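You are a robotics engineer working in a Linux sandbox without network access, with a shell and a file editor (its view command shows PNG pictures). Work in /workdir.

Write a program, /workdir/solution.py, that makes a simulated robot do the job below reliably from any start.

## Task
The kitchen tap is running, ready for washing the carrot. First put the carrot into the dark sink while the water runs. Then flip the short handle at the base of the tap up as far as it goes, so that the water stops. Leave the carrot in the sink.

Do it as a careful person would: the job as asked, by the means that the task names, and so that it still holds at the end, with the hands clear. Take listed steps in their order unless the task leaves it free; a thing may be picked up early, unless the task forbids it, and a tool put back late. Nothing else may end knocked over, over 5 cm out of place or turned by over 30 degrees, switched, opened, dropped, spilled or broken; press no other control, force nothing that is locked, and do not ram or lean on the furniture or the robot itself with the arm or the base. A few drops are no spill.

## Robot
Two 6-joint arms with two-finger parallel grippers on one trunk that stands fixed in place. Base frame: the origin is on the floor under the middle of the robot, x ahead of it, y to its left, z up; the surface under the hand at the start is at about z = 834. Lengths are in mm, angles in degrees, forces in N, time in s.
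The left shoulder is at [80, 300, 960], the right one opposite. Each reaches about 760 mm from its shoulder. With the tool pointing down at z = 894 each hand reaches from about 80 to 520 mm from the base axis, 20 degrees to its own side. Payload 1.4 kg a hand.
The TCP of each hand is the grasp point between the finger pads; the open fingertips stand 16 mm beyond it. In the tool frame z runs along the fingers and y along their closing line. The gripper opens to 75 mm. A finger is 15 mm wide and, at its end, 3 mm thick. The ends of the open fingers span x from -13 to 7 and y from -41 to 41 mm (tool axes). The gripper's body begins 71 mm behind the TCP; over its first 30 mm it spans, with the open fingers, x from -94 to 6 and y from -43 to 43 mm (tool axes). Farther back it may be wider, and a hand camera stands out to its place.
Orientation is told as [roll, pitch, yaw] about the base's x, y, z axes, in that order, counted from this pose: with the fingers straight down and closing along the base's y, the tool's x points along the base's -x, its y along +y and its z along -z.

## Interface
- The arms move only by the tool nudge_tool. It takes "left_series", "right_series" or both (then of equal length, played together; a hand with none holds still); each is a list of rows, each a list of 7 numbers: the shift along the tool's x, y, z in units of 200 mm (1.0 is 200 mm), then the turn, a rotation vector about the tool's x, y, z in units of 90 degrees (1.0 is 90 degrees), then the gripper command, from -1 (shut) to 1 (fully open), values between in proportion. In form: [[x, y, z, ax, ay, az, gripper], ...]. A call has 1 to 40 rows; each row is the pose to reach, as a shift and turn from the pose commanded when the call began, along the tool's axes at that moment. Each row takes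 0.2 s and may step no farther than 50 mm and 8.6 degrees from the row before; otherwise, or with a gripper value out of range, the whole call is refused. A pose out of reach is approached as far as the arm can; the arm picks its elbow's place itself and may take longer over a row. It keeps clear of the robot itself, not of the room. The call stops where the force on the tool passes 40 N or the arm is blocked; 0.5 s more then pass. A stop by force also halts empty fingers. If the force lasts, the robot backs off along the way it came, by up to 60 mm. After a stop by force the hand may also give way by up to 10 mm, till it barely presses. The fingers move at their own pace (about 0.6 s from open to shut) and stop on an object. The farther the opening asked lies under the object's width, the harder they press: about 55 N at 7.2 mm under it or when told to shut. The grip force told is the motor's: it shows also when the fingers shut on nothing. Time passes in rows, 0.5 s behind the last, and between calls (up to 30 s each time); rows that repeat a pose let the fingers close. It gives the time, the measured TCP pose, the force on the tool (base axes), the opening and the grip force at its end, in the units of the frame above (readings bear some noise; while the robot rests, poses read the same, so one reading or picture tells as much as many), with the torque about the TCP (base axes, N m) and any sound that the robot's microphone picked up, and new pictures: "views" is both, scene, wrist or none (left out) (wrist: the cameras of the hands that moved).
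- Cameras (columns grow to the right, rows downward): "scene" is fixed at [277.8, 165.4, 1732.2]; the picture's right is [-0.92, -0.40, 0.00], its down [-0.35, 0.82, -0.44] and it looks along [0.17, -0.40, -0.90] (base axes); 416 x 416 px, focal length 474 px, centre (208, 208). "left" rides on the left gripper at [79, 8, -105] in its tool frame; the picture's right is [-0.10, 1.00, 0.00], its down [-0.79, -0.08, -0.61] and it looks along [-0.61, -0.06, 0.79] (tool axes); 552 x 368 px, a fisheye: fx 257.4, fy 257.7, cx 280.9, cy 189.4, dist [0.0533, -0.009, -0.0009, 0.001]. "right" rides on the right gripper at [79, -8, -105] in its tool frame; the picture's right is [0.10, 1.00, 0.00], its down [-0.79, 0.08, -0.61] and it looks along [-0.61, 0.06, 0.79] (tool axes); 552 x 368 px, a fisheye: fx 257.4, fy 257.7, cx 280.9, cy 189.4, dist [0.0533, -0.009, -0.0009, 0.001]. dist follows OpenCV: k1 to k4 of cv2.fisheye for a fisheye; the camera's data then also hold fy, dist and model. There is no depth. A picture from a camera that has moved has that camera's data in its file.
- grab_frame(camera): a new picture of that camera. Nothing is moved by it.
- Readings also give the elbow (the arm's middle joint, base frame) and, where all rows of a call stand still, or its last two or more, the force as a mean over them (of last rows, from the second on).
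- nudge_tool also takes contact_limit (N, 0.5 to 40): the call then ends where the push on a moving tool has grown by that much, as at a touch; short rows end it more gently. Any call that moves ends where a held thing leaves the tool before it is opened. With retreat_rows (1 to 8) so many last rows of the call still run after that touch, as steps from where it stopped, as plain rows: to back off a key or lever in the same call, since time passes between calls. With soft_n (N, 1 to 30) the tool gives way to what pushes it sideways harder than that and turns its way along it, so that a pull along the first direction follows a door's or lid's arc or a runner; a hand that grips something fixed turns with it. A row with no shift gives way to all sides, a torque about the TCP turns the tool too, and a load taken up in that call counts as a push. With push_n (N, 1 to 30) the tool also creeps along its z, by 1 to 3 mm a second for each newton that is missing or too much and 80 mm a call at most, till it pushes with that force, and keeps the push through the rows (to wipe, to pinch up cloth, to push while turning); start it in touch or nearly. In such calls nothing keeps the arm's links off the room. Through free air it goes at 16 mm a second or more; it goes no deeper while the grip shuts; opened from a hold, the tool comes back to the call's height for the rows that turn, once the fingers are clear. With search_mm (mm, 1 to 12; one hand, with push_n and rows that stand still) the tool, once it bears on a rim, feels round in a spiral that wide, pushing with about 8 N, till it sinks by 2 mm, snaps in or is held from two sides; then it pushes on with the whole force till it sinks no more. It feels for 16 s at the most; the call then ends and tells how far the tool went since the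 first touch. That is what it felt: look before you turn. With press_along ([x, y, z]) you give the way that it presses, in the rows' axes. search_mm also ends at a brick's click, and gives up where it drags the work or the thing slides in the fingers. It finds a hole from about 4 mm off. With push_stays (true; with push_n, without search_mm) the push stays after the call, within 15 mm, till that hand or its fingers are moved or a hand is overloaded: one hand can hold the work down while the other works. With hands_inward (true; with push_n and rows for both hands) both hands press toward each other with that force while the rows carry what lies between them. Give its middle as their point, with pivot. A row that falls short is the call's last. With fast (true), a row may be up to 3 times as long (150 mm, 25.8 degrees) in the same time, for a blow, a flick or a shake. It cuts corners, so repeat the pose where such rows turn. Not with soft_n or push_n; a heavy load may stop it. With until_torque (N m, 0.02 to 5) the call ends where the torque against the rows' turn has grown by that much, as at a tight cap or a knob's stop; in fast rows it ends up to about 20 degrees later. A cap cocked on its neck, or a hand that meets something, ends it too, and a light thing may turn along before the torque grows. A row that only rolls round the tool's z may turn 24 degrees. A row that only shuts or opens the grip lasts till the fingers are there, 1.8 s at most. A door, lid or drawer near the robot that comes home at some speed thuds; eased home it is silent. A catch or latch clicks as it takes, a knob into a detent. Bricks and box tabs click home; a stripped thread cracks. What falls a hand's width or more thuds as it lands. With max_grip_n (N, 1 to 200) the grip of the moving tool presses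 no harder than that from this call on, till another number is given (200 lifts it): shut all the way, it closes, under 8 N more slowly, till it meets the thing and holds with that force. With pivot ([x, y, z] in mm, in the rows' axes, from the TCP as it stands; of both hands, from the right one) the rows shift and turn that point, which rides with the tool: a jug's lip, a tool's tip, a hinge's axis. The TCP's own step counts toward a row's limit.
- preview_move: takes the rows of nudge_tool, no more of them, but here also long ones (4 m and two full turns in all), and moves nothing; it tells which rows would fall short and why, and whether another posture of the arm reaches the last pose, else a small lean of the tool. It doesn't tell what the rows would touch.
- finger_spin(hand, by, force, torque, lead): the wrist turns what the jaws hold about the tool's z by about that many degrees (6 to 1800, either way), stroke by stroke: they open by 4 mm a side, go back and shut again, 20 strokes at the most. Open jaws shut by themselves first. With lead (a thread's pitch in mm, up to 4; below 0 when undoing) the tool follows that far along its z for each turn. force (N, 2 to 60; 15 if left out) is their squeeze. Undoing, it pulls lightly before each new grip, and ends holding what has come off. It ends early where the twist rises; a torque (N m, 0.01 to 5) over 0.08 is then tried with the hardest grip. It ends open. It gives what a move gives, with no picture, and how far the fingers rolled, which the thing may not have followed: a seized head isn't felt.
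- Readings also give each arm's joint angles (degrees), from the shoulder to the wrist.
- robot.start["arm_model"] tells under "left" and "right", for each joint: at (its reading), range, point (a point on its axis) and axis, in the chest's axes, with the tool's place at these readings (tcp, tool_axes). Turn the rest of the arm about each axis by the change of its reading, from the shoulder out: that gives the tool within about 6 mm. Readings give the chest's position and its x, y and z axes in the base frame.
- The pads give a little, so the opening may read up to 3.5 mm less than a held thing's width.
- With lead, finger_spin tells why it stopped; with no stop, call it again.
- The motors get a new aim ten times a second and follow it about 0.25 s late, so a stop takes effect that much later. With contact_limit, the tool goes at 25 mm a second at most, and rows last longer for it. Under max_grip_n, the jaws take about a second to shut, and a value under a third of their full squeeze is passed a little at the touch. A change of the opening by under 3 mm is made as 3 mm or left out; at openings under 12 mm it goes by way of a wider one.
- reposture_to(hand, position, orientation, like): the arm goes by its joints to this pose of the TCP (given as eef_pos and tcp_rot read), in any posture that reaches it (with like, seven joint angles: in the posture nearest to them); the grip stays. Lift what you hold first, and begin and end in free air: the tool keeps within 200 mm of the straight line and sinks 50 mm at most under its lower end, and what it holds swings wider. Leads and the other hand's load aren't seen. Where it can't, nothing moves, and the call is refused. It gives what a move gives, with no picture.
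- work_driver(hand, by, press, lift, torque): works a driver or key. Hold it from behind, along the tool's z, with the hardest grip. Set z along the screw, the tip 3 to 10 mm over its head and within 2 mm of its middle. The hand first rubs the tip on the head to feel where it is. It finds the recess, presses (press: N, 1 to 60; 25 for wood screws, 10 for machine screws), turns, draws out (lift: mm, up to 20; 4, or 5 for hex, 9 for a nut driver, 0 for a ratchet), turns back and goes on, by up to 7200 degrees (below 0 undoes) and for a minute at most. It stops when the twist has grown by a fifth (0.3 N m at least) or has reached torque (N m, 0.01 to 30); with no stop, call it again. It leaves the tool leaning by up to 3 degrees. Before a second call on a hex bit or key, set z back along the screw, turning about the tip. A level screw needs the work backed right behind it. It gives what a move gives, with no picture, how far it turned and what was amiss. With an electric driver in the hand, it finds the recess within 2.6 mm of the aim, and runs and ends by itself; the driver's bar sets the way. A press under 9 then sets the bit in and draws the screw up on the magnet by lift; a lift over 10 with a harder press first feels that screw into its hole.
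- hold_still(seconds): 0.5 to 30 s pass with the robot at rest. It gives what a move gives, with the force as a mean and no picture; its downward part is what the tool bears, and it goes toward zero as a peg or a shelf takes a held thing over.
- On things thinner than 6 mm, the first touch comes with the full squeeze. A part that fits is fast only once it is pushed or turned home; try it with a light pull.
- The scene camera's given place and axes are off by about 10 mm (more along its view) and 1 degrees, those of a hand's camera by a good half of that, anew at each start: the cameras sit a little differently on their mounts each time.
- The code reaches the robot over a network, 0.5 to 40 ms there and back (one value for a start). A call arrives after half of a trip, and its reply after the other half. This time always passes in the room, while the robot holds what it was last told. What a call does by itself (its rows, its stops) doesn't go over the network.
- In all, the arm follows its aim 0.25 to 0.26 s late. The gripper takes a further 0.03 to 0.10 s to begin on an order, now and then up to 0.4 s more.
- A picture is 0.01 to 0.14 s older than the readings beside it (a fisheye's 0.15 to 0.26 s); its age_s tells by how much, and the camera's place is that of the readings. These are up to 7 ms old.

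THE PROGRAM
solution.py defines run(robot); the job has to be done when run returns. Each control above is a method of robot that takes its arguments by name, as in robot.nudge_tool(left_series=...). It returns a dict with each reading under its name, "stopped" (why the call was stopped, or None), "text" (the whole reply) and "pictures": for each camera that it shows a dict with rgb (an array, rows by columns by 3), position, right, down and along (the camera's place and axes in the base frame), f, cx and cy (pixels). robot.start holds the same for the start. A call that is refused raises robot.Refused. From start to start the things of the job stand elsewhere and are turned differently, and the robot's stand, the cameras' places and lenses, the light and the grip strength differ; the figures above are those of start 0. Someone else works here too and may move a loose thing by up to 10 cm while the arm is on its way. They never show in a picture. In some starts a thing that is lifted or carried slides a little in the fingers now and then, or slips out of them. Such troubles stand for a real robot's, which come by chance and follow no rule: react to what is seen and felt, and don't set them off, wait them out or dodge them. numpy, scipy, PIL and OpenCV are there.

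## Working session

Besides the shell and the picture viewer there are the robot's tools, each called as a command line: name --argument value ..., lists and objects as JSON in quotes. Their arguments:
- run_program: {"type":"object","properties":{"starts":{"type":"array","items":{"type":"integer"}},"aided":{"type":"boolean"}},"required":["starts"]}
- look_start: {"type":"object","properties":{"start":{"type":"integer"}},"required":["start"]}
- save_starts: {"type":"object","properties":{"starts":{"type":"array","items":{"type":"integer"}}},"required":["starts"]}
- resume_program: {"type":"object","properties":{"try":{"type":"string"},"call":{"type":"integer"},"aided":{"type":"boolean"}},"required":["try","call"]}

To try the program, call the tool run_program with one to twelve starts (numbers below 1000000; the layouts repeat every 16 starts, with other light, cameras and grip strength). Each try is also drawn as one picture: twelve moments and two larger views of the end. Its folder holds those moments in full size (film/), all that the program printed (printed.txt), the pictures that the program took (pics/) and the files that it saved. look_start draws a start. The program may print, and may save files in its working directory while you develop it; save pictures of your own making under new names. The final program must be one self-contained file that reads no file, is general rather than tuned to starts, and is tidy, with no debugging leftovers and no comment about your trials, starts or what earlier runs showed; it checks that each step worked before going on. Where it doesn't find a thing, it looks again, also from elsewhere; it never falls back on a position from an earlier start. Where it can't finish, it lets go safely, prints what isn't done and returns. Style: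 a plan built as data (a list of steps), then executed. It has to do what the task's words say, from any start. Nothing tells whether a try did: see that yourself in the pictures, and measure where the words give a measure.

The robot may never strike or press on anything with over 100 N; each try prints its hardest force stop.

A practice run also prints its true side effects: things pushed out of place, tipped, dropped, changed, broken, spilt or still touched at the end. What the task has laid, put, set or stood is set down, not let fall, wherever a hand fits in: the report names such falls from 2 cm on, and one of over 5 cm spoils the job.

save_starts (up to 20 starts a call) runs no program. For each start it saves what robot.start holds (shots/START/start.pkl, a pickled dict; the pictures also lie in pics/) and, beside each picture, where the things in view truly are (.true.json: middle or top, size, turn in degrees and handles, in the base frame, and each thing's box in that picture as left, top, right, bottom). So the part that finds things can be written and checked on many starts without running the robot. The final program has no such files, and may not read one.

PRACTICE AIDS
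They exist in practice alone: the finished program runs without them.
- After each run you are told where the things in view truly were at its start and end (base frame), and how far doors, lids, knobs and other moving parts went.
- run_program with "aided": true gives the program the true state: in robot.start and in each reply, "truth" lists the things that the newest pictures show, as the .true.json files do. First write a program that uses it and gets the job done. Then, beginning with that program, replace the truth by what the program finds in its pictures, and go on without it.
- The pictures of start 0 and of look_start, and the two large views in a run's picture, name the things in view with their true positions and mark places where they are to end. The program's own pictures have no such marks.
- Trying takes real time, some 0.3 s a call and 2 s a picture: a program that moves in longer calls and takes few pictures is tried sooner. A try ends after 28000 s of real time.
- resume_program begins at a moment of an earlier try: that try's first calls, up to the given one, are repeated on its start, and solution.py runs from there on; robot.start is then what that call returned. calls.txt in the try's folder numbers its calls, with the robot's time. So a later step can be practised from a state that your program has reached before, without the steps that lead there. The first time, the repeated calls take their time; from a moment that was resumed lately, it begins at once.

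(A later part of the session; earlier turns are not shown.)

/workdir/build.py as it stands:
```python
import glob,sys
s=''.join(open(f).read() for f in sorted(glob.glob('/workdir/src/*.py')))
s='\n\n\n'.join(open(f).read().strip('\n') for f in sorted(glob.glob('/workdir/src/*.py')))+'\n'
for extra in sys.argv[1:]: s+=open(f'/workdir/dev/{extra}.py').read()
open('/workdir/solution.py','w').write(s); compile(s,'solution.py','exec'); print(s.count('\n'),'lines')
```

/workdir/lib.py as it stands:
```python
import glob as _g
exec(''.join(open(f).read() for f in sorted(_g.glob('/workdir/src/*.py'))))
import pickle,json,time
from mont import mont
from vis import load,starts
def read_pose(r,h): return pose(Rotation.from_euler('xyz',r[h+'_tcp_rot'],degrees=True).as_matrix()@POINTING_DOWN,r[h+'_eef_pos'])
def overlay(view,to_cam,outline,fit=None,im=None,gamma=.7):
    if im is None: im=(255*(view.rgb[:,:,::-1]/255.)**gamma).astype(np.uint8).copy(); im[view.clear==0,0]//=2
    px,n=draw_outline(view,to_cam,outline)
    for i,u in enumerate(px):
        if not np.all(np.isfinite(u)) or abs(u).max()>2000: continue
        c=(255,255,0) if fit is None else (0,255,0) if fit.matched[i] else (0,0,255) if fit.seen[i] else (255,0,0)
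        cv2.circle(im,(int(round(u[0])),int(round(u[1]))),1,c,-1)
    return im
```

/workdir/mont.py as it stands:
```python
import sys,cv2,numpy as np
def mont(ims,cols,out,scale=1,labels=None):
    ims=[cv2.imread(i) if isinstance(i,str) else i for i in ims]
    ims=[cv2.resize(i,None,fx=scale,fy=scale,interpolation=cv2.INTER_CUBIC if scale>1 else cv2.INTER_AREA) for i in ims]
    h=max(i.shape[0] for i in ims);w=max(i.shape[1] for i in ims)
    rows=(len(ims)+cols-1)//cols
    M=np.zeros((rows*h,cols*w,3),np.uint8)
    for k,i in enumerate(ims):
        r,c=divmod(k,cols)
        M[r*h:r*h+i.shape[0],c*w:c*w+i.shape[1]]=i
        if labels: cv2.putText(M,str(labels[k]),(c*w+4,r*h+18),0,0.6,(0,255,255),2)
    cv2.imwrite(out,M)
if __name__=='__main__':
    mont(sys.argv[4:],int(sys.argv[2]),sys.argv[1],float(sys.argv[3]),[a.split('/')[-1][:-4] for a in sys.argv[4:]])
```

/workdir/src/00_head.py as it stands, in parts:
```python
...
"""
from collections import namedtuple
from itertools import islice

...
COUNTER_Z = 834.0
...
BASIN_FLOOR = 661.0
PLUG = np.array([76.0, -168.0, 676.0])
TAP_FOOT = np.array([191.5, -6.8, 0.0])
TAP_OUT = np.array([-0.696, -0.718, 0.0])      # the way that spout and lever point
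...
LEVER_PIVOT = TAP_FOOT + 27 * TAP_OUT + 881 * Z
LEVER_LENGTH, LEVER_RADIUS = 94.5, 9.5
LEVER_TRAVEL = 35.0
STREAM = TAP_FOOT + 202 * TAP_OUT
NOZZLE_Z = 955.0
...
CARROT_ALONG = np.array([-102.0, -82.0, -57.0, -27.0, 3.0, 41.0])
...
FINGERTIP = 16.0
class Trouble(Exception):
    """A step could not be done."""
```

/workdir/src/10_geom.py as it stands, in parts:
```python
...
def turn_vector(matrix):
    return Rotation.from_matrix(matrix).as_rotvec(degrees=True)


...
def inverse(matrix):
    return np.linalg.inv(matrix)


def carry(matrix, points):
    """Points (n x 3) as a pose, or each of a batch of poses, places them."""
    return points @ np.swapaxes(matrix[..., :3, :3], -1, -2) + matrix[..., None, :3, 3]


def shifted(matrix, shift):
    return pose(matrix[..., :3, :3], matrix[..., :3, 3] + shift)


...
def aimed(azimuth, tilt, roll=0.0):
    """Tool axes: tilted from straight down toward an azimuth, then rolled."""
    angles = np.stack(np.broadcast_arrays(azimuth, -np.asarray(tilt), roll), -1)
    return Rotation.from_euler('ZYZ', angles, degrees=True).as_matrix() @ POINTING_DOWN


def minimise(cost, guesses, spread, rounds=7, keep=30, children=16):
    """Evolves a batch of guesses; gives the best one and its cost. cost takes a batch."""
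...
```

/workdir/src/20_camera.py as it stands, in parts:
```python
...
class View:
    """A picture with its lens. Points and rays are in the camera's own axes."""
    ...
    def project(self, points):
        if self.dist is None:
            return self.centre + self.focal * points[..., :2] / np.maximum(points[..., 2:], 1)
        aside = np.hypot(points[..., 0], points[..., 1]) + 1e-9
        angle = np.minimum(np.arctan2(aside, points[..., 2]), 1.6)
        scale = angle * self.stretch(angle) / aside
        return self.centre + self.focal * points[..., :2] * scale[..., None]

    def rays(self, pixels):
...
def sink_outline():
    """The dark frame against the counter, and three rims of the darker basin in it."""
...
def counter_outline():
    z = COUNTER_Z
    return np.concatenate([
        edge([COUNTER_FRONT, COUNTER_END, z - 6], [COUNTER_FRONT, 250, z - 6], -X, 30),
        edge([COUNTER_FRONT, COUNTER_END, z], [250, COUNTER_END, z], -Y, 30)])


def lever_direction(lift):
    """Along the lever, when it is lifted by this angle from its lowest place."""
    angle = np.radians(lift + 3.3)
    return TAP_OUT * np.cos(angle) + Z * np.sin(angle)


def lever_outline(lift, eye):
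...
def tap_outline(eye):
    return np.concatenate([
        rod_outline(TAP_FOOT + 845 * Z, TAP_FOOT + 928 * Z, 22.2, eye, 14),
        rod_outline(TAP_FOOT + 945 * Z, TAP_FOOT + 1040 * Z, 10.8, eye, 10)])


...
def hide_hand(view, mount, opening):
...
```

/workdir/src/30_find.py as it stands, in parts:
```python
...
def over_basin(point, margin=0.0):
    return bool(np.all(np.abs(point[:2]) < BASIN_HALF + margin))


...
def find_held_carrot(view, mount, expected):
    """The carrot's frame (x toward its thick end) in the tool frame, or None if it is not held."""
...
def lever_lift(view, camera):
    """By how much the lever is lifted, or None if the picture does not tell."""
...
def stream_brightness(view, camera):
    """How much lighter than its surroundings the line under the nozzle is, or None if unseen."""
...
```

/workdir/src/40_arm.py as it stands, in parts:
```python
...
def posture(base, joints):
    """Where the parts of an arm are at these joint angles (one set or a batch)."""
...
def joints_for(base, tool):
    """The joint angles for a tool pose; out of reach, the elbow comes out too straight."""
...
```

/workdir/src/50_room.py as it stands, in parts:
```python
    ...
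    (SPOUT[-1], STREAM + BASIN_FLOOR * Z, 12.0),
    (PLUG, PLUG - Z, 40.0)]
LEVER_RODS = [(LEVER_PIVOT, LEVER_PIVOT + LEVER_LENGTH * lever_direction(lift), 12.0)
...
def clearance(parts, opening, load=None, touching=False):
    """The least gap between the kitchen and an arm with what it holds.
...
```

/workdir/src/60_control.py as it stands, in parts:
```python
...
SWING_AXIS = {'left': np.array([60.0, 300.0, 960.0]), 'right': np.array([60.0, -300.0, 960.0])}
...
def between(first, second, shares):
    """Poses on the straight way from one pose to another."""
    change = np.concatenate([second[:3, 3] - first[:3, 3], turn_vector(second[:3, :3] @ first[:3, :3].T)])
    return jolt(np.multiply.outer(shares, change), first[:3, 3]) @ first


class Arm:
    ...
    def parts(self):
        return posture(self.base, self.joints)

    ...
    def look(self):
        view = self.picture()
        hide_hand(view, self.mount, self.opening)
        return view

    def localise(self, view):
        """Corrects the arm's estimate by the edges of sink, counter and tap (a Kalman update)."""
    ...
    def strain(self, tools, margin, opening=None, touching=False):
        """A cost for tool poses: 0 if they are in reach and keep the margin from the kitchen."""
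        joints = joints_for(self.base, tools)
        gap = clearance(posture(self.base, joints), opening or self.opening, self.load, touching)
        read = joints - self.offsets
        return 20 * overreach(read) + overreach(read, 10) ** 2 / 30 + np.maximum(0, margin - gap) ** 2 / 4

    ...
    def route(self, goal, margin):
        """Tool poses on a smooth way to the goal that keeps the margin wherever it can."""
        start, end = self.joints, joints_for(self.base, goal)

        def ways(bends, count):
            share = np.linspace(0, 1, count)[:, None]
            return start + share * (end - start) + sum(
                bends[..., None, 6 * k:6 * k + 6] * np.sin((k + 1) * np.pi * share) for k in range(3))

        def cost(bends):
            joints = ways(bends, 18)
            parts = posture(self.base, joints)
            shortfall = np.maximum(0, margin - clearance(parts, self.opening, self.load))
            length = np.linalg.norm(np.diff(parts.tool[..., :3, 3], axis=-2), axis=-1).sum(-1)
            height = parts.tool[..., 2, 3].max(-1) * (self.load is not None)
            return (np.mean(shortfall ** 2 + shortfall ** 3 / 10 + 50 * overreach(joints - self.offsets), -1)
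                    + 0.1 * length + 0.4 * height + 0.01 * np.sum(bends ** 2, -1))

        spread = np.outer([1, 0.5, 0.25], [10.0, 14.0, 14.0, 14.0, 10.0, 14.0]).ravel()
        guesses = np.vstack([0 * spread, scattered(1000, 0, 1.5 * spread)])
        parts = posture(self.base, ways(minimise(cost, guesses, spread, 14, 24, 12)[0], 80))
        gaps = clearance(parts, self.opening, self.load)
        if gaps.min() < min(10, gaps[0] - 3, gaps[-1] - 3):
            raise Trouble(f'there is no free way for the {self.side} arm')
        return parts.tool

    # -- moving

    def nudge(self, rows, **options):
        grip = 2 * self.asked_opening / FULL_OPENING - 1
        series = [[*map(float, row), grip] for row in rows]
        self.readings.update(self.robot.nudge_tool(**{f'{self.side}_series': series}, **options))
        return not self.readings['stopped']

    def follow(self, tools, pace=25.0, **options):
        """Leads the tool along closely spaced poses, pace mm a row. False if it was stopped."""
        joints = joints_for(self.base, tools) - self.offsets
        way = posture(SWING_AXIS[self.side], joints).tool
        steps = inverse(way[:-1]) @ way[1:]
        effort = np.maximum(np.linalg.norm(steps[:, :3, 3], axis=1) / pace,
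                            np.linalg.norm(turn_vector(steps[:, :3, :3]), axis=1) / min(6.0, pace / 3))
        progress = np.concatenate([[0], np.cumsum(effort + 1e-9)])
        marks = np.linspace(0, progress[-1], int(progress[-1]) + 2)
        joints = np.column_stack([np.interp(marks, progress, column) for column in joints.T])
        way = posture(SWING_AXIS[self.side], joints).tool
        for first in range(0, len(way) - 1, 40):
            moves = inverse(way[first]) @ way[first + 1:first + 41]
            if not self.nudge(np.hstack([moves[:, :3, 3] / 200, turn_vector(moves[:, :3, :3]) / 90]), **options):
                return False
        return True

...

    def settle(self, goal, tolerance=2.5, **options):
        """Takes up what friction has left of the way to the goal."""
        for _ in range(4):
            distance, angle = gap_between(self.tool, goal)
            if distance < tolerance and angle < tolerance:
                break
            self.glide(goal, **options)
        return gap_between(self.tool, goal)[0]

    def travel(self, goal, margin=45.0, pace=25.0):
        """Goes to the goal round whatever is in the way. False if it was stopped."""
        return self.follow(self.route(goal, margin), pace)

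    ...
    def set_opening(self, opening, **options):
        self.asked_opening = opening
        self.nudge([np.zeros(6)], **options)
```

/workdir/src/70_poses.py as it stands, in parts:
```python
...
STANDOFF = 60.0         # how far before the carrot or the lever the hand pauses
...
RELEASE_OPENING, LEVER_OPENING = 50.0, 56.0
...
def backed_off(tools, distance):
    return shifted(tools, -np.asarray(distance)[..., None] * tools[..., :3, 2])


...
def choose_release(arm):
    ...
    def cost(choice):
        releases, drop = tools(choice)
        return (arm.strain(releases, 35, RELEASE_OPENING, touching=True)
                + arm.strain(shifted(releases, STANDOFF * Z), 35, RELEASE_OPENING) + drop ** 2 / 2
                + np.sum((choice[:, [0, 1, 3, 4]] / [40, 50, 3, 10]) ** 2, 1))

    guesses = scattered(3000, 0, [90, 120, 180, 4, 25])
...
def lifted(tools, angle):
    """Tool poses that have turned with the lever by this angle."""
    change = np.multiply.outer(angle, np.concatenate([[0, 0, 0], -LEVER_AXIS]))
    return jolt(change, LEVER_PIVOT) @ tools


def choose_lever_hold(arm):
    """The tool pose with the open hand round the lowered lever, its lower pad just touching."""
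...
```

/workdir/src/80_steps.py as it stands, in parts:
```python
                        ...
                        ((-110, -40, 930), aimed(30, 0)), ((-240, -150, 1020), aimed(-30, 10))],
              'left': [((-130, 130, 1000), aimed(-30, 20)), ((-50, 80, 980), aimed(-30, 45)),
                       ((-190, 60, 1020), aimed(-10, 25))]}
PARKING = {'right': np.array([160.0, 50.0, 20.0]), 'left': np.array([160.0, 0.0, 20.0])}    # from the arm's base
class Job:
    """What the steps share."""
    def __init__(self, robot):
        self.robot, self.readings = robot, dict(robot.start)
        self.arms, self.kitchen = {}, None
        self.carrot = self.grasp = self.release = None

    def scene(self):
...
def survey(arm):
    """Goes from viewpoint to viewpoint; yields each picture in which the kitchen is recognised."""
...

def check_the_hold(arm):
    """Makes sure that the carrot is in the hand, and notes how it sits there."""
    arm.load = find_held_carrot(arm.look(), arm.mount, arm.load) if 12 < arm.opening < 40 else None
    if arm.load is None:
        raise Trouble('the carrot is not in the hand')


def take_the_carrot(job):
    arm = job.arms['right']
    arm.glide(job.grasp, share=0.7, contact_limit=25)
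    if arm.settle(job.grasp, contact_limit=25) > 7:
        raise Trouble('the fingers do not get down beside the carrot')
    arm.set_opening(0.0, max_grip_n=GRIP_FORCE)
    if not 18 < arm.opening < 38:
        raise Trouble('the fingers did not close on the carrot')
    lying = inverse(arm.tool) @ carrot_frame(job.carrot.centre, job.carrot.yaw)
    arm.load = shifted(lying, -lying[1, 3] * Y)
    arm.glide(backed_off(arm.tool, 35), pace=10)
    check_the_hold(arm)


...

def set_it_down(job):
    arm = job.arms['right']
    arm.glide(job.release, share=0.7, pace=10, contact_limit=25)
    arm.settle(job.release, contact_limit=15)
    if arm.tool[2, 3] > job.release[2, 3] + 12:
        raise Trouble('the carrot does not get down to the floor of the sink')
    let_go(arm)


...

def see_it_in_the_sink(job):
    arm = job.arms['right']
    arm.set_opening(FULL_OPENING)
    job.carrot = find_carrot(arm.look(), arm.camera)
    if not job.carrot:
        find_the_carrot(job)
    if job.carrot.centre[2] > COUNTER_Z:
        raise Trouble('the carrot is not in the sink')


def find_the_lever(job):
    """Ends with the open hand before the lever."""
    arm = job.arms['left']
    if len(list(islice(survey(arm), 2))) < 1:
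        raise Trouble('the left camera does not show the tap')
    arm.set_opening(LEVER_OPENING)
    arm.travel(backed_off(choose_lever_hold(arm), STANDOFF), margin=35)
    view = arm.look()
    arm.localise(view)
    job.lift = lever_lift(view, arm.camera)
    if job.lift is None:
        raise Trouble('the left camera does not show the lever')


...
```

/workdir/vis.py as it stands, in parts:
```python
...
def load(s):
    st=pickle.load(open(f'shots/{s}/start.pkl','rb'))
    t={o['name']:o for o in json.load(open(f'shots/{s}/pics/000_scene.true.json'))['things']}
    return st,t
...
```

```bash
cd /workdir && wc -l src/*.py && cut -c1-210 runs/007_start0/printed.txt | head -120
```

```text
   46 src/00_head.py
   74 src/10_geom.py
  213 src/20_camera.py
  174 src/30_find.py
   58 src/40_arm.py
   93 src/50_room.py
  209 src/60_control.py
   94 src/70_poses.py
  243 src/80_steps.py
 1204 total
== find the sink
    find_kitchen -> [p[508.3 -28.2   0. ] x[10. -0.  0.] z[ 0.  0. 10.]]
== raise the hands
      l t3 n3 at [-204.2  325.9  916.7] q [ -0.   6. 113.  61.   0.   0.] F [ 2.4 -0.3 -1.8] w 75.0 clr 10  
      r t4 n3 at [-110.4 -269.5  915.4] q [ 0. 26. 88. 67. -0. -0.] F [-1.3 -0.1 -2.1] w 75.0 clr 72  
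== draw the left arm back
      l t9 n10 at [-288.7  326.3  980. ] q [  0. -25. 123.  71.   0.   0.] F [-1.6  0.1 -3.2] w 75.0 clr 110  
== calibrate the right camera
      r t14 n7 at [-266.5 -202.   901.2] q [ 18.  -5. 128.  57.   0.  18.] F [5.9 0.1 0.7] w 75.0 clr 91  
    calibrate True 0.86 [-4.2  9.1 13.6]
== find the carrot
      r t20 n6 at [-191.8 -279.4  997.6] q [ -1.  -8. 107.  65.  -0.  -1.] F [-0.1  0.6 -2.5] w 75.0 clr 101  
    localise #1 True 163 183 chi 1.6 [-14.8   5.3  -1.2] off [-0.4  0.   0.   1.7  0.2  0.7]
    find_carrot -> Carrot([ -96.6 -270.2  848.3] yaw 162 m0.13 s0.94)
== line up with the carrot
    choose_grasp -> [p[ -96.9 -270.2  852.1] x[-9.5  3.  -0.1] z[  0.1  -0.  -10. ]] 66.00
      r t28 n6 at [ -96.7 -266.8  917.9] q [-2. 28. 84. 67. -0. 14.] F [-7.7  0.3 -1.8] w 75.0 clr 77  
    localise #2 True 88 111 chi 0.8 [0.2 1.  1.1] off [-0.1 -0.1  0.   1.9  0.4  0.9]
    find_carrot -> Carrot([ -94.9 -270.1  848.3] yaw 162 m0.05 s1.00)
    choose_grasp -> [p[ -95.  -270.1  852. ] x[-9.5  3.1  0. ] z[ -0.   0. -10.]] 66.00
      r t33 n1 at [ -95.2 -270.1  911.7] q [-3. 30. 82. 69. -0. 16.] F [-4.5  0.7 -1.3] w 66.0 clr 86  
== take the carrot
      r t35 n3 at [ -93.2 -269.9  874. ] q [-3. 32. 87. 60. -0. 16.] F [ 0.7 -0.2  1.3] w 66.0 clr 64 {'contact_limit': 25} 
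      r t37 n2 at [ -94.4 -270.3  852.9] q [-3. 33. 91. 56. -0. 15.] F [1.2 0.4 2.7] w 66.0 clr 43 {'contact_limit': 25} 
      r t39 n1 at [ -94.  -269.9  852.4] q [-3. 33. 91. 56. -0. 15.] F [ 0.4 -0.1  2.7] w 26.8 clr 42 {'max_grip_n': 30.0} 
      r t40 n4 at [ -98.4 -269.4  873.6] q [-3. 33. 87. 62. -0. 15.] F [-1.7 -0.7 -3.2] w 26.8 clr 61  
    find_held_carrot -> [p[1.  0.4 2. ] x[ 9.9 -0.1 -1. ] z[-1.   0.1 -9.9]]
== carry it into the sink
    choose_release -> [p[ -3.4   0.6 677.4] x[-2.5  9.7 -0.3] z[  0.2  -0.3 -10. ]]
      r t51 n25 at [ -0.1   0.6 723.6] q [ 26.  73.  48.  59.   2. 101.] F [-10.6  -5.    1.9] w 26.4 clr 46  
    find_held_carrot -> [p[1.7 0.2 2.7] x[ 9.9  0.1 -1.1] z[-1.1  0.1 -9.9]]
    choose_release -> [p[ -2.1  -1.4 678. ] x[-2.5  9.7 -0.4] z[  0.2  -0.4 -10. ]]
== set it down
      r t54 n4 at [ -0.3  -0.9 693. ] q [ 26.  76.  48.  55.   3. 102.] F [-3.6 -2.2  2.1] w 26.4 clr 39 {'contact_limit': 25} 
      r t55 n2 at [ -1.4  -2.2 686.5] q [ 26.  77.  48.  55.   3. 102.] F [0.8 0.4 0.6] w 26.4 clr 37 {'contact_limit': 15} stopped in row 2 (right hand): the force on the tool changed by as much as was asked; 
      r t56 n1 at [ -1.1  -1.4 686.7] q [ 26.  77.  48.  55.   3. 102.] F [1.9 0.7 0. ] w 26.4 clr 37 {'contact_limit': 15} stopped in row 1 (right hand): the force on the tool changed by as much as was asked; 
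      r t57 n1 at [ -0.3  -1.6 686.2] q [ 26.  77.  47.  55.   3. 102.] F [5.5 3.2 2.5] w 26.4 clr 36 {'contact_limit': 15} 
      r t58 n1 at [ -1.   -1.2 685.1] q [ 26.  77.  47.  55.   2. 102.] F [-1.5 -1.7  6.7] w 26.4 clr 36 {'contact_limit': 15} 
      r t60 n1 at [ -2.8  -1.7 686.8] q [ 26.  77.  48.  55.   2. 102.] F [1.2 1.1 0.5] w 49.6 clr 37  
      r t62 n7 at [ -5.8  -3.2 720.1] q [ 26.  72.  49.  59.   2. 102.] F [-3.6 -1.  -0.1] w 49.6 clr 53  
== see it in the sink
      r t62 n1 at [ -7.6  -3.1 719.9] q [ 27.  72.  49.  59.   2. 102.] F [-0.7  0.  -1.3] w 74.4 clr 54  
    find_carrot -> Carrot([-13.1  -5.4 675.3] yaw 108 m0.07 s1.00)
== draw the right arm back
      r t71 n20 at [-292.2 -215.4  985.5] q [ 16. -24. 121.  72.   3.  16.] F [2.  1.9 2.7] w 74.4 clr 165  
== calibrate the left camera
      l t76 n8 at [-269.   152.5  900.7] q [-38.   6. 117.  57.   0. -38.] F [-1.1  2.5 -0.4] w 75.0 clr 91  
    calibrate True 0.93 [-0.3 -6.8  4.1]
== find the lever
      l t82 n7 at [-129.3  127.8 1001.1] q [-32.  14.  84.  62.  -1.  -2.] F [-1.3 -0.9 -1.2] w 75.0 clr 111  
    localise #7 True 182 207 chi 2.1 [-13.8   9.4  -0.1] off [0.1 0.  0.  2.7 0.2 0.4]
      l t88 n5 at [-50.3  79.8 983.4] q [-32.  14.  97.  24.  -1.  -2.] F [-1.9  0.7  0.9] w 75.0 clr 132  
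    localise #8 True 174 200 chi 1.3 [-0.9  1.5 -1.4] off [0.3 0.1 0.2 2.5 0.2 0.6]
      l t92 n1 at [-51.1  81.7 981.8] q [-32.  15.  97.  23.  -1.  -1.] F [-0.9  1.4  0.6] w 56.0 clr 131  
      l t98 n18 at [ 84.7 -34.5 899.9] q [-36.  59.  95. -65.   7.  86.] F [-6.9  5.2  5. ] w 56.0 clr 26  
    localise #9 True 45 62 chi 2.0 [ 0.5  0.8 -2.8] off [ 0.3  0.5 -0.2  2.7  0.3  0.6]
    lever_lift -> 2.00
== lift the lever
      l t102 n1 at [ 88.2 -45.4 898.7] q [-37.  62.  91. -65.   7.  85.] F [-1.5  1.9 -0.2] w 56.0 clr 22  
      l t103 n1 at [ 93.2 -48.6 898.7] q [-37.  62.  89. -63.   7.  84.] F [-4.1  3.3  2.5] w 56.0 clr 24  
      l t105 n3 at [115.6 -71.  896.7] q [-37.  68.  77. -56.   7.  85.] F [-8.1  6.   3.8] w 56.0 clr 34 {'contact_limit': 25} 
      l t106 n1 at [127.3 -80.1 896.7] q [-37.  70.  71. -52.   6.  85.] F [-4.9  5.4  3.7] w 56.0 clr 28 {'contact_limit': 25} 
      l t110 n16 at [132.6 -71.5 899.9] q [-35.  65.  72. -43.   9.  57.] F [ 2.4 -3.7 -3.6] w 56.0 clr 15  
      l t111 n3 at [133.1 -70.7 901.1] q [-35.  64.  72. -43.  10.  54.] F [ 2.  -3.7 -5.1] w 56.0 clr 15  
  lever 0.9 1.3 [2.0, -3.7, -5.1] 56.0 True
      l t112 n3 at [133.4 -69.8 904. ] q [-35.  64.  72. -42.  10.  51.] F [-0.4 -0.7 -2.7] w 56.0 clr 16  
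  lever 3.6 2.8 [-0.4, -0.7, -2.7] 56.0 True
      l t114 n3 at [133.5 -69.1 906.7] q [-34.  63.  72. -42.  10.  48.] F [ 0.9 -2.2 -3.6] w 56.0 clr 17  
  lever 6.1 2.5 [0.9, -2.2, -3.6] 56.0 True
      l t115 n3 at [134.5 -68.3 907.5] q [-34.  63.  72. -41.  11.  45.] F [ 0.7 -1.7 -3.4] w 56.0 clr 17  
  lever 7.2 1.1 [0.7, -1.7, -3.4] 56.0 True
      l t116 n3 at [135.2 -67.6 911.6] q [-34.  62.  71. -40.  12.  42.] F [-5.7  2.8 -2.5] w 56.0 clr 19  
  lever 11.0 3.8 [-5.7, 2.8, -2.5] 56.0 True
      l t117 n3 at [135.7 -66.3 914.8] q [-33.  62.  71. -40.  12.  39.] F [ 0.2 -0.6 -5.9] w 56.0 clr 21  
  lever 14.0 3.0 [0.2, -0.6, -5.9] 56.0 True
      l t118 n3 at [136.8 -65.3 918.1] q [-33.  61.  71. -39.  13.  36.] F [ 5.8 -4.5 -5.4] w 56.0 clr 22  
  lever 17.2 3.2 [5.8, -4.5, -5.4] 56.0 True
      l t119 n3 at [138.1 -63.9 921.8] q [-32.  61.  70. -39.  13.  33.] F [-1.7  0.2 -2.8] w 56.0 clr 22  
  lever 20.8 3.6 [-1.7, 0.2, -2.8] 56.0 True
      l t120 n3 at [140.1 -62.2 926.4] q [-32.  61.  70. -38.  14.  30.] F [-0.2 -1.9 -2.9] w 56.0 clr 20  
  lever 25.3 4.5 [-0.2, -1.9, -2.9] 56.0 True
      l t122 n3 at [141.2 -60.5 929. ] q [-32.  61.  70. -38.  14.  27.] F [-1.8 -1.  -4.9] w 56.0 clr 18  
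  lever 28.1 2.8 [-1.8, -1.0, -4.9] 56.0 True
      l t123 n3 at [143.4 -59.6 932.8] q [-31.  61.  69. -37.  15.  24.] F [-2.  -0.9 -3.6] w 56.0 clr 16  
  lever 31.7 3.6 [-2.0, -0.9, -3.6] 56.0 True
      l t124 n3 at [142.2 -59.6 931.3] q [-31.  61.  68. -36.  16.  21.] F [ 0.  -3.1 -2.3] w 56.0 clr 15  
  lever 30.3 -1.4 [0.0, -3.1, -2.3] 56.0 True
      l t125 n3 at [141.3 -59.4 931.3] q [-30.  60.  68. -36.  17.  18.] F [-7.2  1.9 -1.4] w 56.2 clr 14  
  lever 30.0 -0.3 [-7.2, 1.9, -1.4] 56.2 True
      l t126 n3 at [140.3 -59.7 931.4] q [-30.  60.  68. -35.  18.  14.] F [-5.4  0.1 -2.1] w 56.2 clr 14  
  lever 29.4 -0.5 [-5.4, 0.1, -2.1] 56.2 True
      l t128 n3 at [139.9 -61.7 933.4] q [-30.  60.  68. -36.  17.  14.] F [ 5.1 -4.  -2.6] w 56.0 clr 16  
      l t129 n5 at [104.6 -13.4 950.1] q [-28.  48.  91. -49.  17.  14.] F [ 5.4 -4.6 -2. ] w 56.0 clr 36  
== see the water stopped
    localise #10 True 84 96 chi 2.2 [-0.1 -1.9 -1.2] off [ 0.1  0.5 -0.3  2.9  0.2  0.4]
    lever_lift -> 38.50
      l t138 n15 at [-130.1  130.2 1000. ] q [-32.  15.  83.  62.  -1.  -2.] F [ 4.8 -2.7  0.9] w 56.0 clr 117  
    localise #11 True 190 218 chi 1.4 [ 0.2 -0.   0.6] off [ 0.1  0.6 -0.4  2.9  0.2  0.3]
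    lever_lift -> 32.00
    stream_brightness -> None
      l t145 n5 at [-50.   81.4 988. ] q [-32.  14.  97.  24.  -1.  -1.] F [-0.4  1.2 -0.8] w 56.0 clr 130  
    localise #12 True 175 196 chi 1.0 [-0.3  0.3 -0.1] off [ 0.1  0.6 -0.4  2.9  0.1  0.3]
    lever_lift -> 35.00
    stream_brightness -> 0.00
      l t153 n6 at [-190.2   59.9 1014.1] q [-49.  14.  82.  65. -15. -36.] F [ 0.9  0.2 -1.5] w 56.0 clr 203  
    localise #13 True 196 232 chi 0.7 [ 0.1 -0.   0. ] off [ 0.1  0.6 -0.4  2.8  0.1  0.3]
    lever_lift -> 34.50
    stream_brightness -> 0.09
== clear the left hand
      l t162 n13 at [-295.9  332.5  985.8] q [ -0. -25. 122.  73.  -0.  -1.] F [2.3 0.7 2.7] w 56.0 clr 119  
The carrot lies in the sink and the tap is shut.
```

View /workdir/runs/007_start0/film.png

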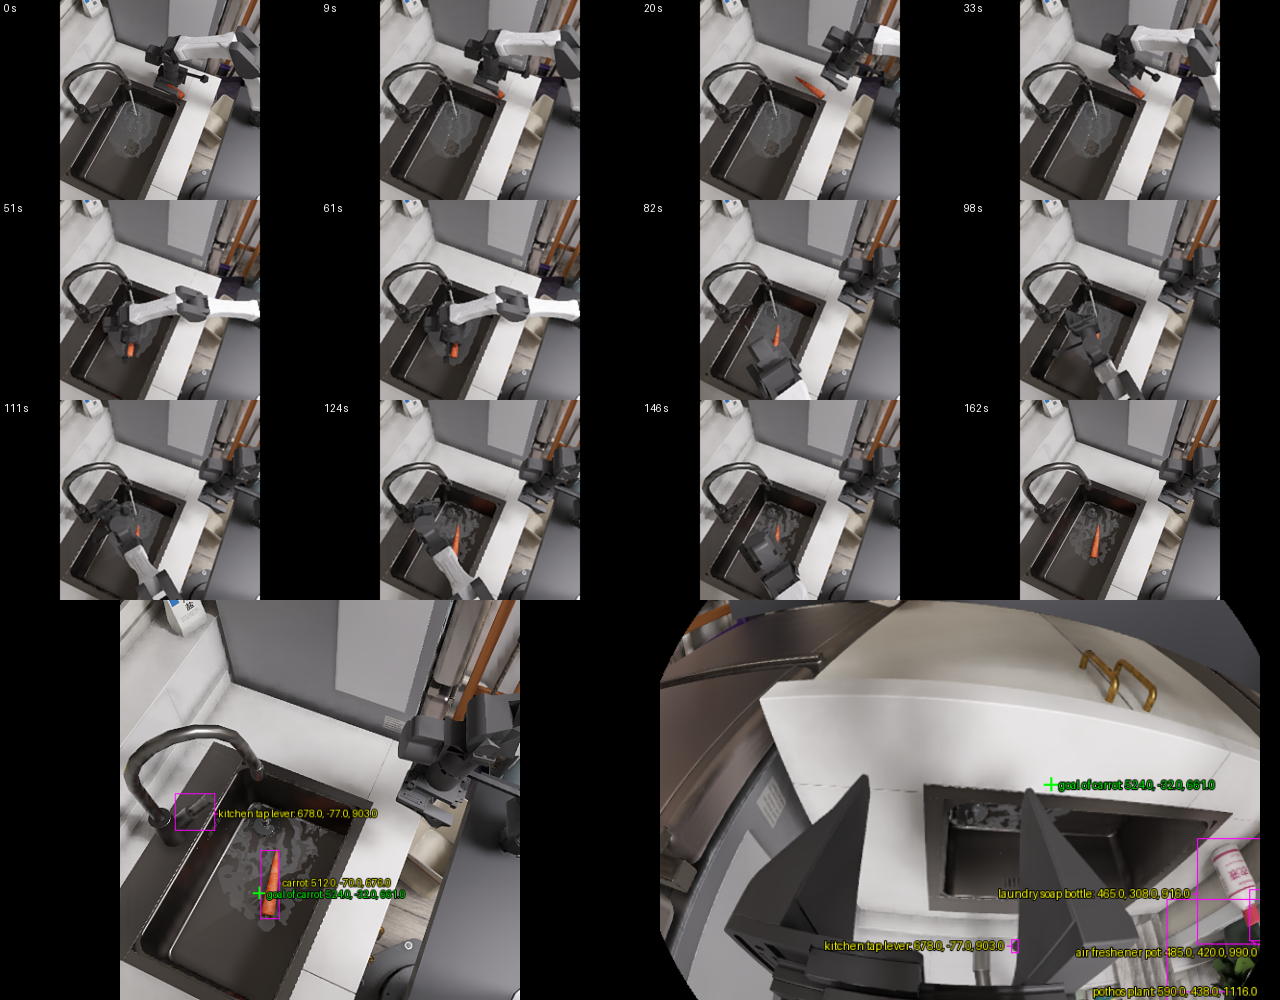

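```bash
cd /workdir && cat > show.py <<'EOF'
from lib import *
import sys
def logview(l):
    v=View.__new__(View); v.__dict__.update(l['view']); v.grey=v.rgb.mean(2).astype(np.float32)
    rows,columns=np.mgrid[:v.height,:v.width]; v.clear=(np.hypot(columns-v.centre[0],rows-v.centre[1])<=280).astype(np.uint8)
    hide_hand(v,l['mount'],l['opening']); return v
def draw(l,lift=None):
    v=logview(l); cam=l['tool']@l['mount']; eye=cam[:3,3]
    o=[sink_outline(),counter_outline(),tap_outline(eye)]
    if l['side']=='left': o.append(lever_outline(lift if lift is not None else 35 if l['step'] in('see the water stopped',) else 0,eye))
    im=overlay(v,inverse(cam),np.concatenate(o))
    if l['load'] is not None:
        for p in v.project(carry(inverse(l['mount'])@l['load'],CARROT_ALONG[:,None]*X)): cv2.circle(im,tuple(int(a) for a in p),3,(255,0,255),-1)
    return im
if __name__=='__main__':
    L=pickle.load(open(f'runs/{sys.argv[1]}/log.pkl','rb')); ids=[int(a) for a in sys.argv[2:]] or range(len(L))
    mont([draw(L[i]) for i in ids],3 if len(ids)>4 else 2,'tmp/a.png',1 if len(ids)<=12 else .8,[f'{i} {L[i]["step"]}' for i in ids])
EOF
python show.py 007_start0 2 3 4 5 8 9 10 11 12
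```

```text
(no output)
```

View /workdir/tmp/a.png

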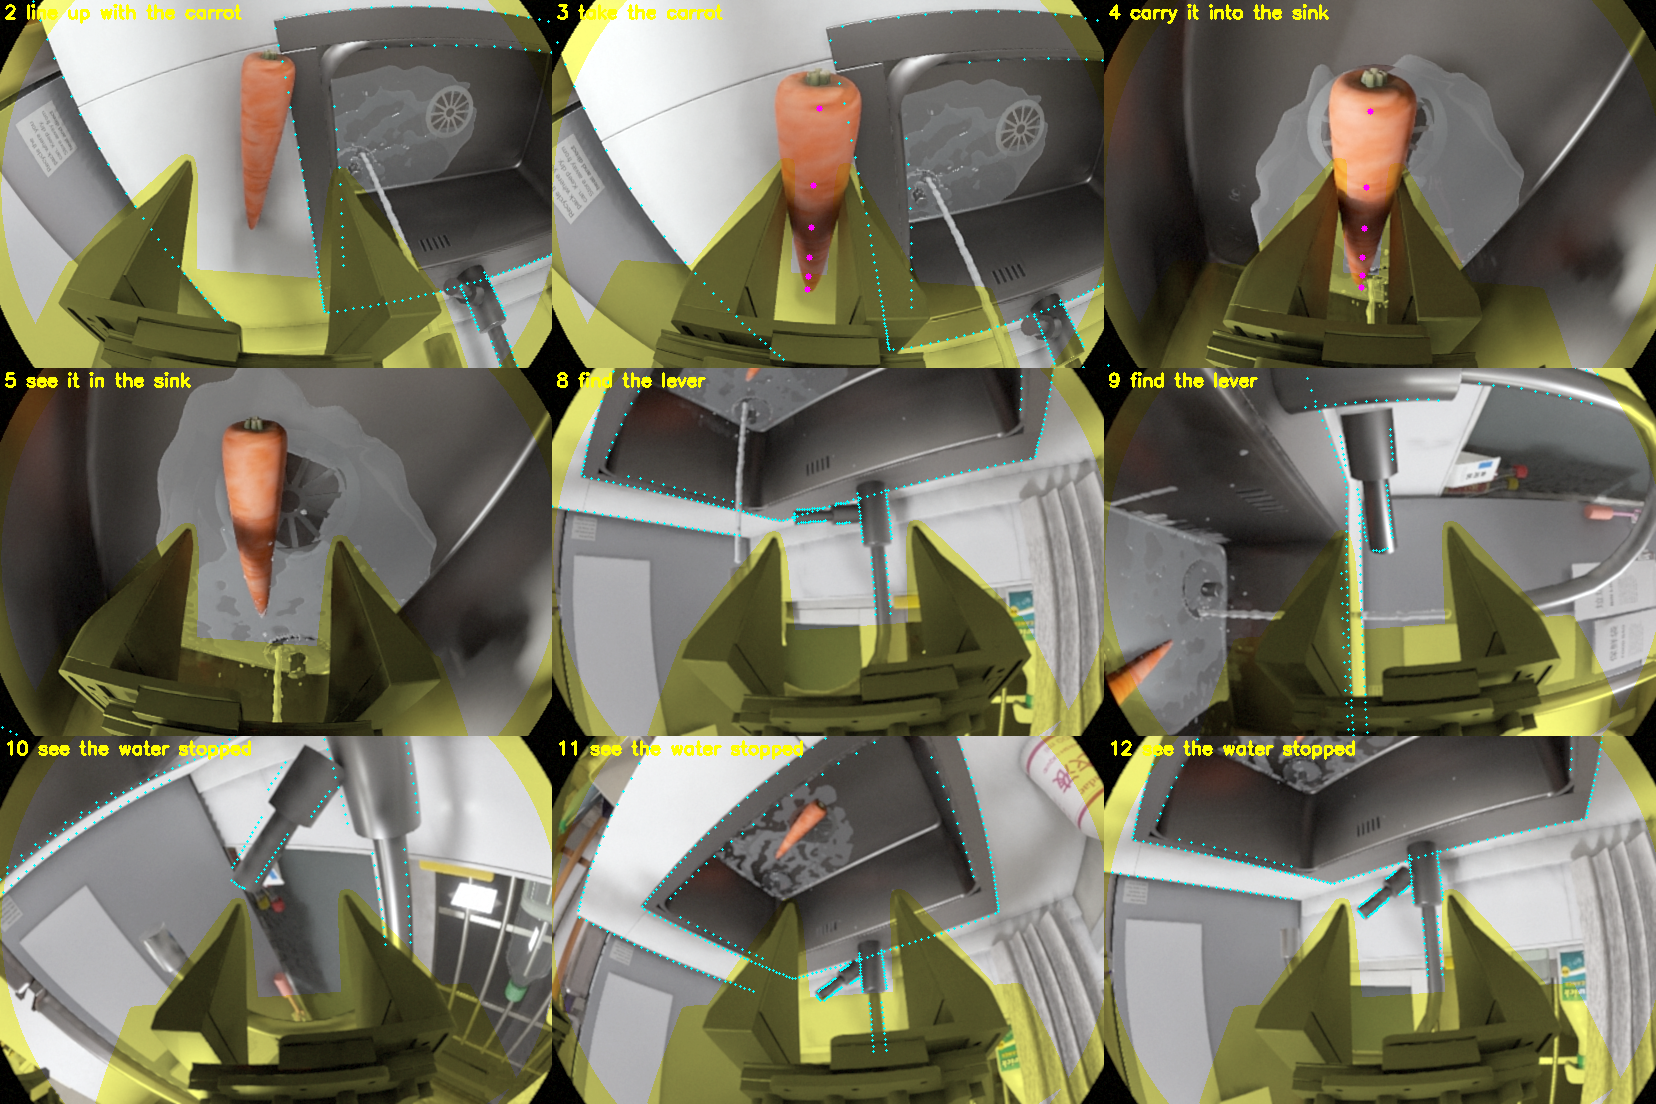

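```bash
cd /workdir && python - <<'EOF'
from show import *
L=pickle.load(open('runs/007_start0/log.pkl','rb'))
for i,pts in ((2,[(449,111),(449,85),(449,138),(426,111),(473,111)]),(5,[(295,130),(347,130),(300,180)])):
    v=logview(L[i]); c=L[i]['tool']@L[i]['mount']
    for p in pts:
        r=c[:3,:3]@v.rays(np.array(p,float)); print(i,p,(c[:3,3]+r*(661-c[2,3])/r[2]).round())
EOF
python - <<'EOF'
s=open('/workdir/src/60_control.py').read()
a=s.index("    def follow(self"); b=s.index("    def settle(self")
s=s[:a]+'''    def follow(self, joints, pace, **options):
        """Leads the arm through these postures, pace mm a row. False if it was stopped."""
        joints = np.asarray(joints) - self.offsets
        way = posture(SWING_AXIS[self.side], joints).tool
        steps = inverse(way[:-1]) @ way[1:]
        effort = np.maximum(np.linalg.norm(steps[:, :3, 3], axis=1) / pace,
                            np.linalg.norm(turn_vector(steps[:, :3, :3]), axis=1) / min(6.0, pace / 3))
        progress = np.concatenate([[0], np.cumsum(effort + 1e-9)])
        marks = np.linspace(0, progress[-1], int(progress[-1]) + 2)
        joints = np.column_stack([np.interp(marks, progress, column) for column in joints.T])
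        way = posture(SWING_AXIS[self.side], joints).tool
        for first in range(0, len(way) - 1, 40):
            moves = inverse(way[first]) @ way[first + 1:first + 41]
            rows = np.hstack([moves[:, :3, 3] / 200, turn_vector(moves[:, :3, :3]) / 90])
            if not self.nudge(rows, **options):
                return False
        return True

    def glide(self, goal, share=1.0, pace=15.0, **options):
        """Moves straight toward the goal, by this share of the way."""
        way = between(self.tool, goal, np.linspace(0, share, 12))
        return self.follow(joints_for(self.base, way), pace, **options)

'''+s[b:]
s=s.replace('"""Tool poses on a smooth way','"""Postures on a smooth way')
s=s.replace("""        parts = posture(self.base, ways(minimise(cost, guesses, spread, 14, 24, 12)[0], 80))
        gaps = clearance(parts, self.opening, self.load)
""","""        way = ways(minimise(cost, guesses, spread, 14, 24, 12)[0], 80)
        gaps = clearance(posture(self.base, way), self.opening, self.load)
""").replace("        return parts.tool\n\n    # -- moving","        return way\n\n    # -- moving")
open('/workdir/src/60_control.py','w').write(s)

s=open('/workdir/src/50_room.py').read()
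s=s.replace("    (PLUG, PLUG - Z, 40.0)]","    (PLUG, PLUG - Z, 40.0)]")
open('/workdir/src/50_room.py','w').write(s)

s=open('/workdir/src/70_poses.py').read()
s=s.replace("""        return (arm.strain(releases, 35, RELEASE_OPENING, touching=True)
                + arm.strain(shifted(releases, STANDOFF * Z), 35, RELEASE_OPENING) + drop ** 2 / 2
                + np.sum((choice[:, [0, 1, 3, 4]] / [40, 50, 3, 10]) ** 2, 1))
""","""        from_drain = np.linalg.norm(carry(releases, balls[:, :3])[..., :2] - DRAIN, axis=-1).min(1)
        return (arm.strain(releases, 35, RELEASE_OPENING, touching=True)
                + arm.strain(backed_off(releases, STANDOFF), 35, RELEASE_OPENING)
                + drop ** 2 / 2 + np.maximum(0, DRAIN_RADIUS - from_drain) ** 2 / 100
                + np.sum((choice[:, [0, 1, 3, 4]] / [50, 70, 3, 10]) ** 2, 1))
""")
s+='''

def lift_at_pad(arm):
    """The lift of the lever if it rests on the lower finger's pad."""
    pad = carry(arm.tool, np.array([[-10.0, LEVER_RADIUS - arm.opening / 2, -4.0]]))[0] - LEVER_PIVOT
    return np.degrees(np.arctan2(pad[2], pad @ TAP_OUT)) - LEVER_REST
'''
open('/workdir/src/70_poses.py','w').write(s)

s=open('/workdir/src/00_head.py').read()
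s=s.replace("LEVER_TRAVEL = 35.0\n","LEVER_REST, LEVER_TRAVEL = 3.3, 35.0           # its slope when lowest, and how far it lifts\n")
s=s.replace("PLUG = np.array([76.0, -168.0, 676.0])\n","DRAIN, DRAIN_RADIUS = np.array([0.0, 0.0]), 50.0\nPLUG = np.array([76.0, -168.0, 676.0])\n")
open('/workdir/src/00_head.py','w').write(s)
s=open('/workdir/src/20_camera.py').read()
s=s.replace("lift + 3.3","lift + LEVER_REST")
open('/workdir/src/20_camera.py','w').write(s)

s=open('/workdir/src/80_steps.py').read()
a=s.index("def check_the_hold"); b=s.index("def take_the_carrot")
s=s[:a]+'''def holds_something(arm):
    return arm.asked_opening == 0 and arm.opening > 8


def check_the_hold(arm):
    """Makes sure that the carrot is in the hand, and notes how it sits there."""
    view = arm.look()
    if not holds_something(arm):
        raise Trouble('the carrot has slipped out of the fingers')
    seen = find_held_carrot(view, arm.mount, arm.load)
    arm.load = arm.load if seen is None else seen


'''+s[b:]
s=s.replace("arm.glide(backed_off(arm.tool, 35), pace=10)","arm.glide(backed_off(arm.tool, 45), pace=10)")
a=s.index("def set_it_down"); b=s.index("def see_it_in_the_sink")
s=s[:a]+'''def lower_until_it_rests(arm, expected):
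    """Lowers the hand in small steps until it sinks no more, near or above the expected height."""
    heights = [arm.tool[2, 3]]
    while heights[-1] > expected - 15 and len(heights) < 50:
        arm.glide(shifted(arm.tool, -8 * Z), pace=4)
        heights.append(arm.tool[2, 3])
        stalled_for = 2 if heights[-1] < expected + 12 else 4
        if len(heights) > stalled_for and heights[-1 - stalled_for] - heights[-1] < 1.5 * stalled_for:
            break


def let_go(arm):
    arm.set_opening(RELEASE_OPENING)
    arm.load = None
    arm.settle(backed_off(arm.tool, STANDOFF), tolerance=12)


def set_it_down(job):
    arm = job.arms['right']
    arm.glide(shifted(job.release, 10 * Z), pace=8)
    lower_until_it_rests(arm, job.release[2, 3])
    if not holds_something(arm):
        raise Trouble('the carrot has slipped out of the fingers')
    if arm.tool[2, 3] > job.release[2, 3] + 18:
        raise Trouble('the carrot does not get down to the floor of the sink')
    let_go(arm)


def free_the_right_hand(job):
    """Sets down what the hand may still hold, and lifts the fingers clear of it."""
    arm = job.arms['right']
    surface = BASIN_FLOOR if over_basin(arm.tool[:3, 3]) else COUNTER_Z
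    if holds_something(arm):
        lower_until_it_rests(arm, surface + FINGERTIP)
        let_go(arm)
    elif arm.tool[2, 3] < surface + 50:
        let_go(arm)
    arm.load = None
    arm.set_opening(RELEASE_OPENING)


'''+s[b:]
a=s.index("def find_the_lever")
s=s[:a]+'''def look_at_the_tap(arm):
    """The lever's lift and the brightness of the stream, from the first viewpoint that shows both."""
    for view in survey(arm):
        lift, stream = lever_lift(view, arm.camera), stream_brightness(view, arm.camera)
        if lift is not None and stream is not None:
            return lift, stream
    raise Trouble('the left camera does not show the tap')


def find_the_lever(job):
    job.lift, job.stream = look_at_the_tap(job.arms['left'])


def below_lever(hold, lift):
    tool = lifted(hold, lift)
    return shifted(tool, -10 * tool[:3, 1])


def reach_under_the_lever(job):
    arm = job.arms['left']
    job.hold = choose_lever_hold(arm)
    under = below_lever(job.hold, job.lift)
    arm.set_opening(LEVER_OPENING)
    arm.travel(backed_off(under, STANDOFF + 10), margin=35)
    arm.localise(arm.look())
    arm.settle(backed_off(under, STANDOFF - 10), tolerance=4)
    arm.glide(under, share=0.7, contact_limit=25)
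    if arm.settle(under, tolerance=3.5, contact_limit=25) > 7:
        raise Trouble('the finger does not get under the lever')


def lift_the_lever(job):
    """Pushes the lever up along its arc until it yields no more.

    The arm is soft: the aim runs ahead of the hand by as much as the push needs.
    """
    arm = job.arms['left']
    aim, lifts = arm.joints, [lift_at_pad(arm)]
    while len(lifts) < 30:
        ahead = aim + joints_for(arm.base, lifted(job.hold, lifts[-1] + 8)) - arm.joints
        aim = ahead if arm.follow([aim, ahead], pace=8) else arm.joints
        lifts.append(lift_at_pad(arm))
        print('  lever %.1f' % lifts[-1], aim - arm.joints)
        if job.readings['stopped'] or lifts[-1] > LEVER_TRAVEL - 8 and lifts[-1] - lifts[-4:][0] < 1.5:
            break
    under = below_lever(job.hold, min(lifts[-1], LEVER_TRAVEL))
    arm.follow(np.linspace(aim, joints_for(arm.base, under), 8), pace=10)
    arm.settle(under, tolerance=7)
    withdraw_from_the_lever(job)


def withdraw_from_the_lever(job):
    arm = job.arms['left']
    if np.linalg.norm(arm.tool[:3, 3] - LEVER_PIVOT) < LEVER_LENGTH + 20:
        arm.settle(backed_off(arm.tool, STANDOFF), tolerance=12)


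def see_the_water_stopped(job):
    job.lift, stream = look_at_the_tap(job.arms['left'])
    if job.lift < LEVER_TRAVEL - 2.5:
        raise Trouble('the lever is not all the way up')
    if stream > job.stream / 2:
        raise Trouble('the water still runs')


# If a step fails, its remedy is applied and the plan goes on from the step named in back_to.
Step = namedtuple('Step', 'aim action remedy back_to', defaults=(None, None))

PLAN = [
    Step('find the sink', find_the_sink),
    Step('raise the hands', raise_the_hands),
    Step('draw the left arm back', partial(park, side='left')),
    Step('calibrate the right camera', partial(calibrate, side='right')),
    Step('find the carrot', find_the_carrot),
    Step('line up with the carrot', line_up_with_the_carrot, None, 'find the carrot'),
    Step('take the carrot', take_the_carrot, free_the_right_hand, 'find the carrot'),
    Step('carry it into the sink', carry_it_into_the_sink, free_the_right_hand, 'find the carrot'),
    Step('set it down', set_it_down, free_the_right_hand, 'find the carrot'),
    Step('see it in the sink', see_it_in_the_sink, None, 'find the carrot'),
    Step('draw the right arm back', partial(park, side='right')),
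    Step('calibrate the left camera', partial(calibrate, side='left')),
    Step('find the lever', find_the_lever),
    Step('reach under the lever', reach_under_the_lever, withdraw_from_the_lever),
    Step('lift the lever', lift_the_lever, withdraw_from_the_lever, 'reach under the lever'),
    Step('see the water stopped', see_the_water_stopped, None, 'reach under the lever'),
    Step('clear the left hand', partial(park, side='left')),
]
FAILURES_ALLOWED = 4        # for each step


def run(robot):
    job, aims, failures, at = Job(robot), [step.aim for step in PLAN], Counter(), 0
    while at < len(PLAN):
        step = PLAN[at]
        try:
            step.action(job)
            at += 1
        except (Trouble, robot.Refused) as trouble:
            print(f'Could not {step.aim}: {trouble}.')
            failures[step.aim] += 1
            if step.remedy:
                step.remedy(job)
            if failures[step.aim] > FAILURES_ALLOWED:
                print('Giving up. Not done:', ', '.join(aims[at:]) + '.')
                return
            at = aims.index(step.back_to or step.aim)
    print('The carrot lies in the sink and the tap is shut.')
'''
s=s.replace("""[((-130, 130, 1000), aimed(-30, 20)), ((-50, 80, 980), aimed(-30, 45)),
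                       ((-190, 60, 1020), aimed(-10, 25))]""","""[((-50, 80, 980), aimed(-30, 45)), ((-130, 130, 1000), aimed(-30, 20)),
                       ((-190, 60, 1020), aimed(-10, 25))]""")
s=s.replace("self.carrot = self.grasp = self.release = None","self.carrot = self.grasp = self.release = None\n        self.lift = self.stream = self.hold = None")
open('/workdir/src/80_steps.py','w').write(s)
s=open('/workdir/src/00_head.py').read()
s=s.replace("from collections import namedtuple\nfrom itertools import islice","from collections import Counter, namedtuple\nfrom functools import partial")
open('/workdir/src/00_head.py','w').write(s)
EOF
python build.py debug
```

```text
2 (449, 111) [  0.  -2. 661.]
2 (449, 85) [-44.  -8. 661.]
2 (449, 138) [ 51.   7. 661.]
2 (426, 111) [ -3. -45. 661.]
2 (473, 111) [  4.  48. 661.]
5 (295, 130) [  7.   7. 661.]
5 (347, 130) [ 38.  19. 661.]
5 (300, 180) [ 26. -29. 661.]
1326 lines
```

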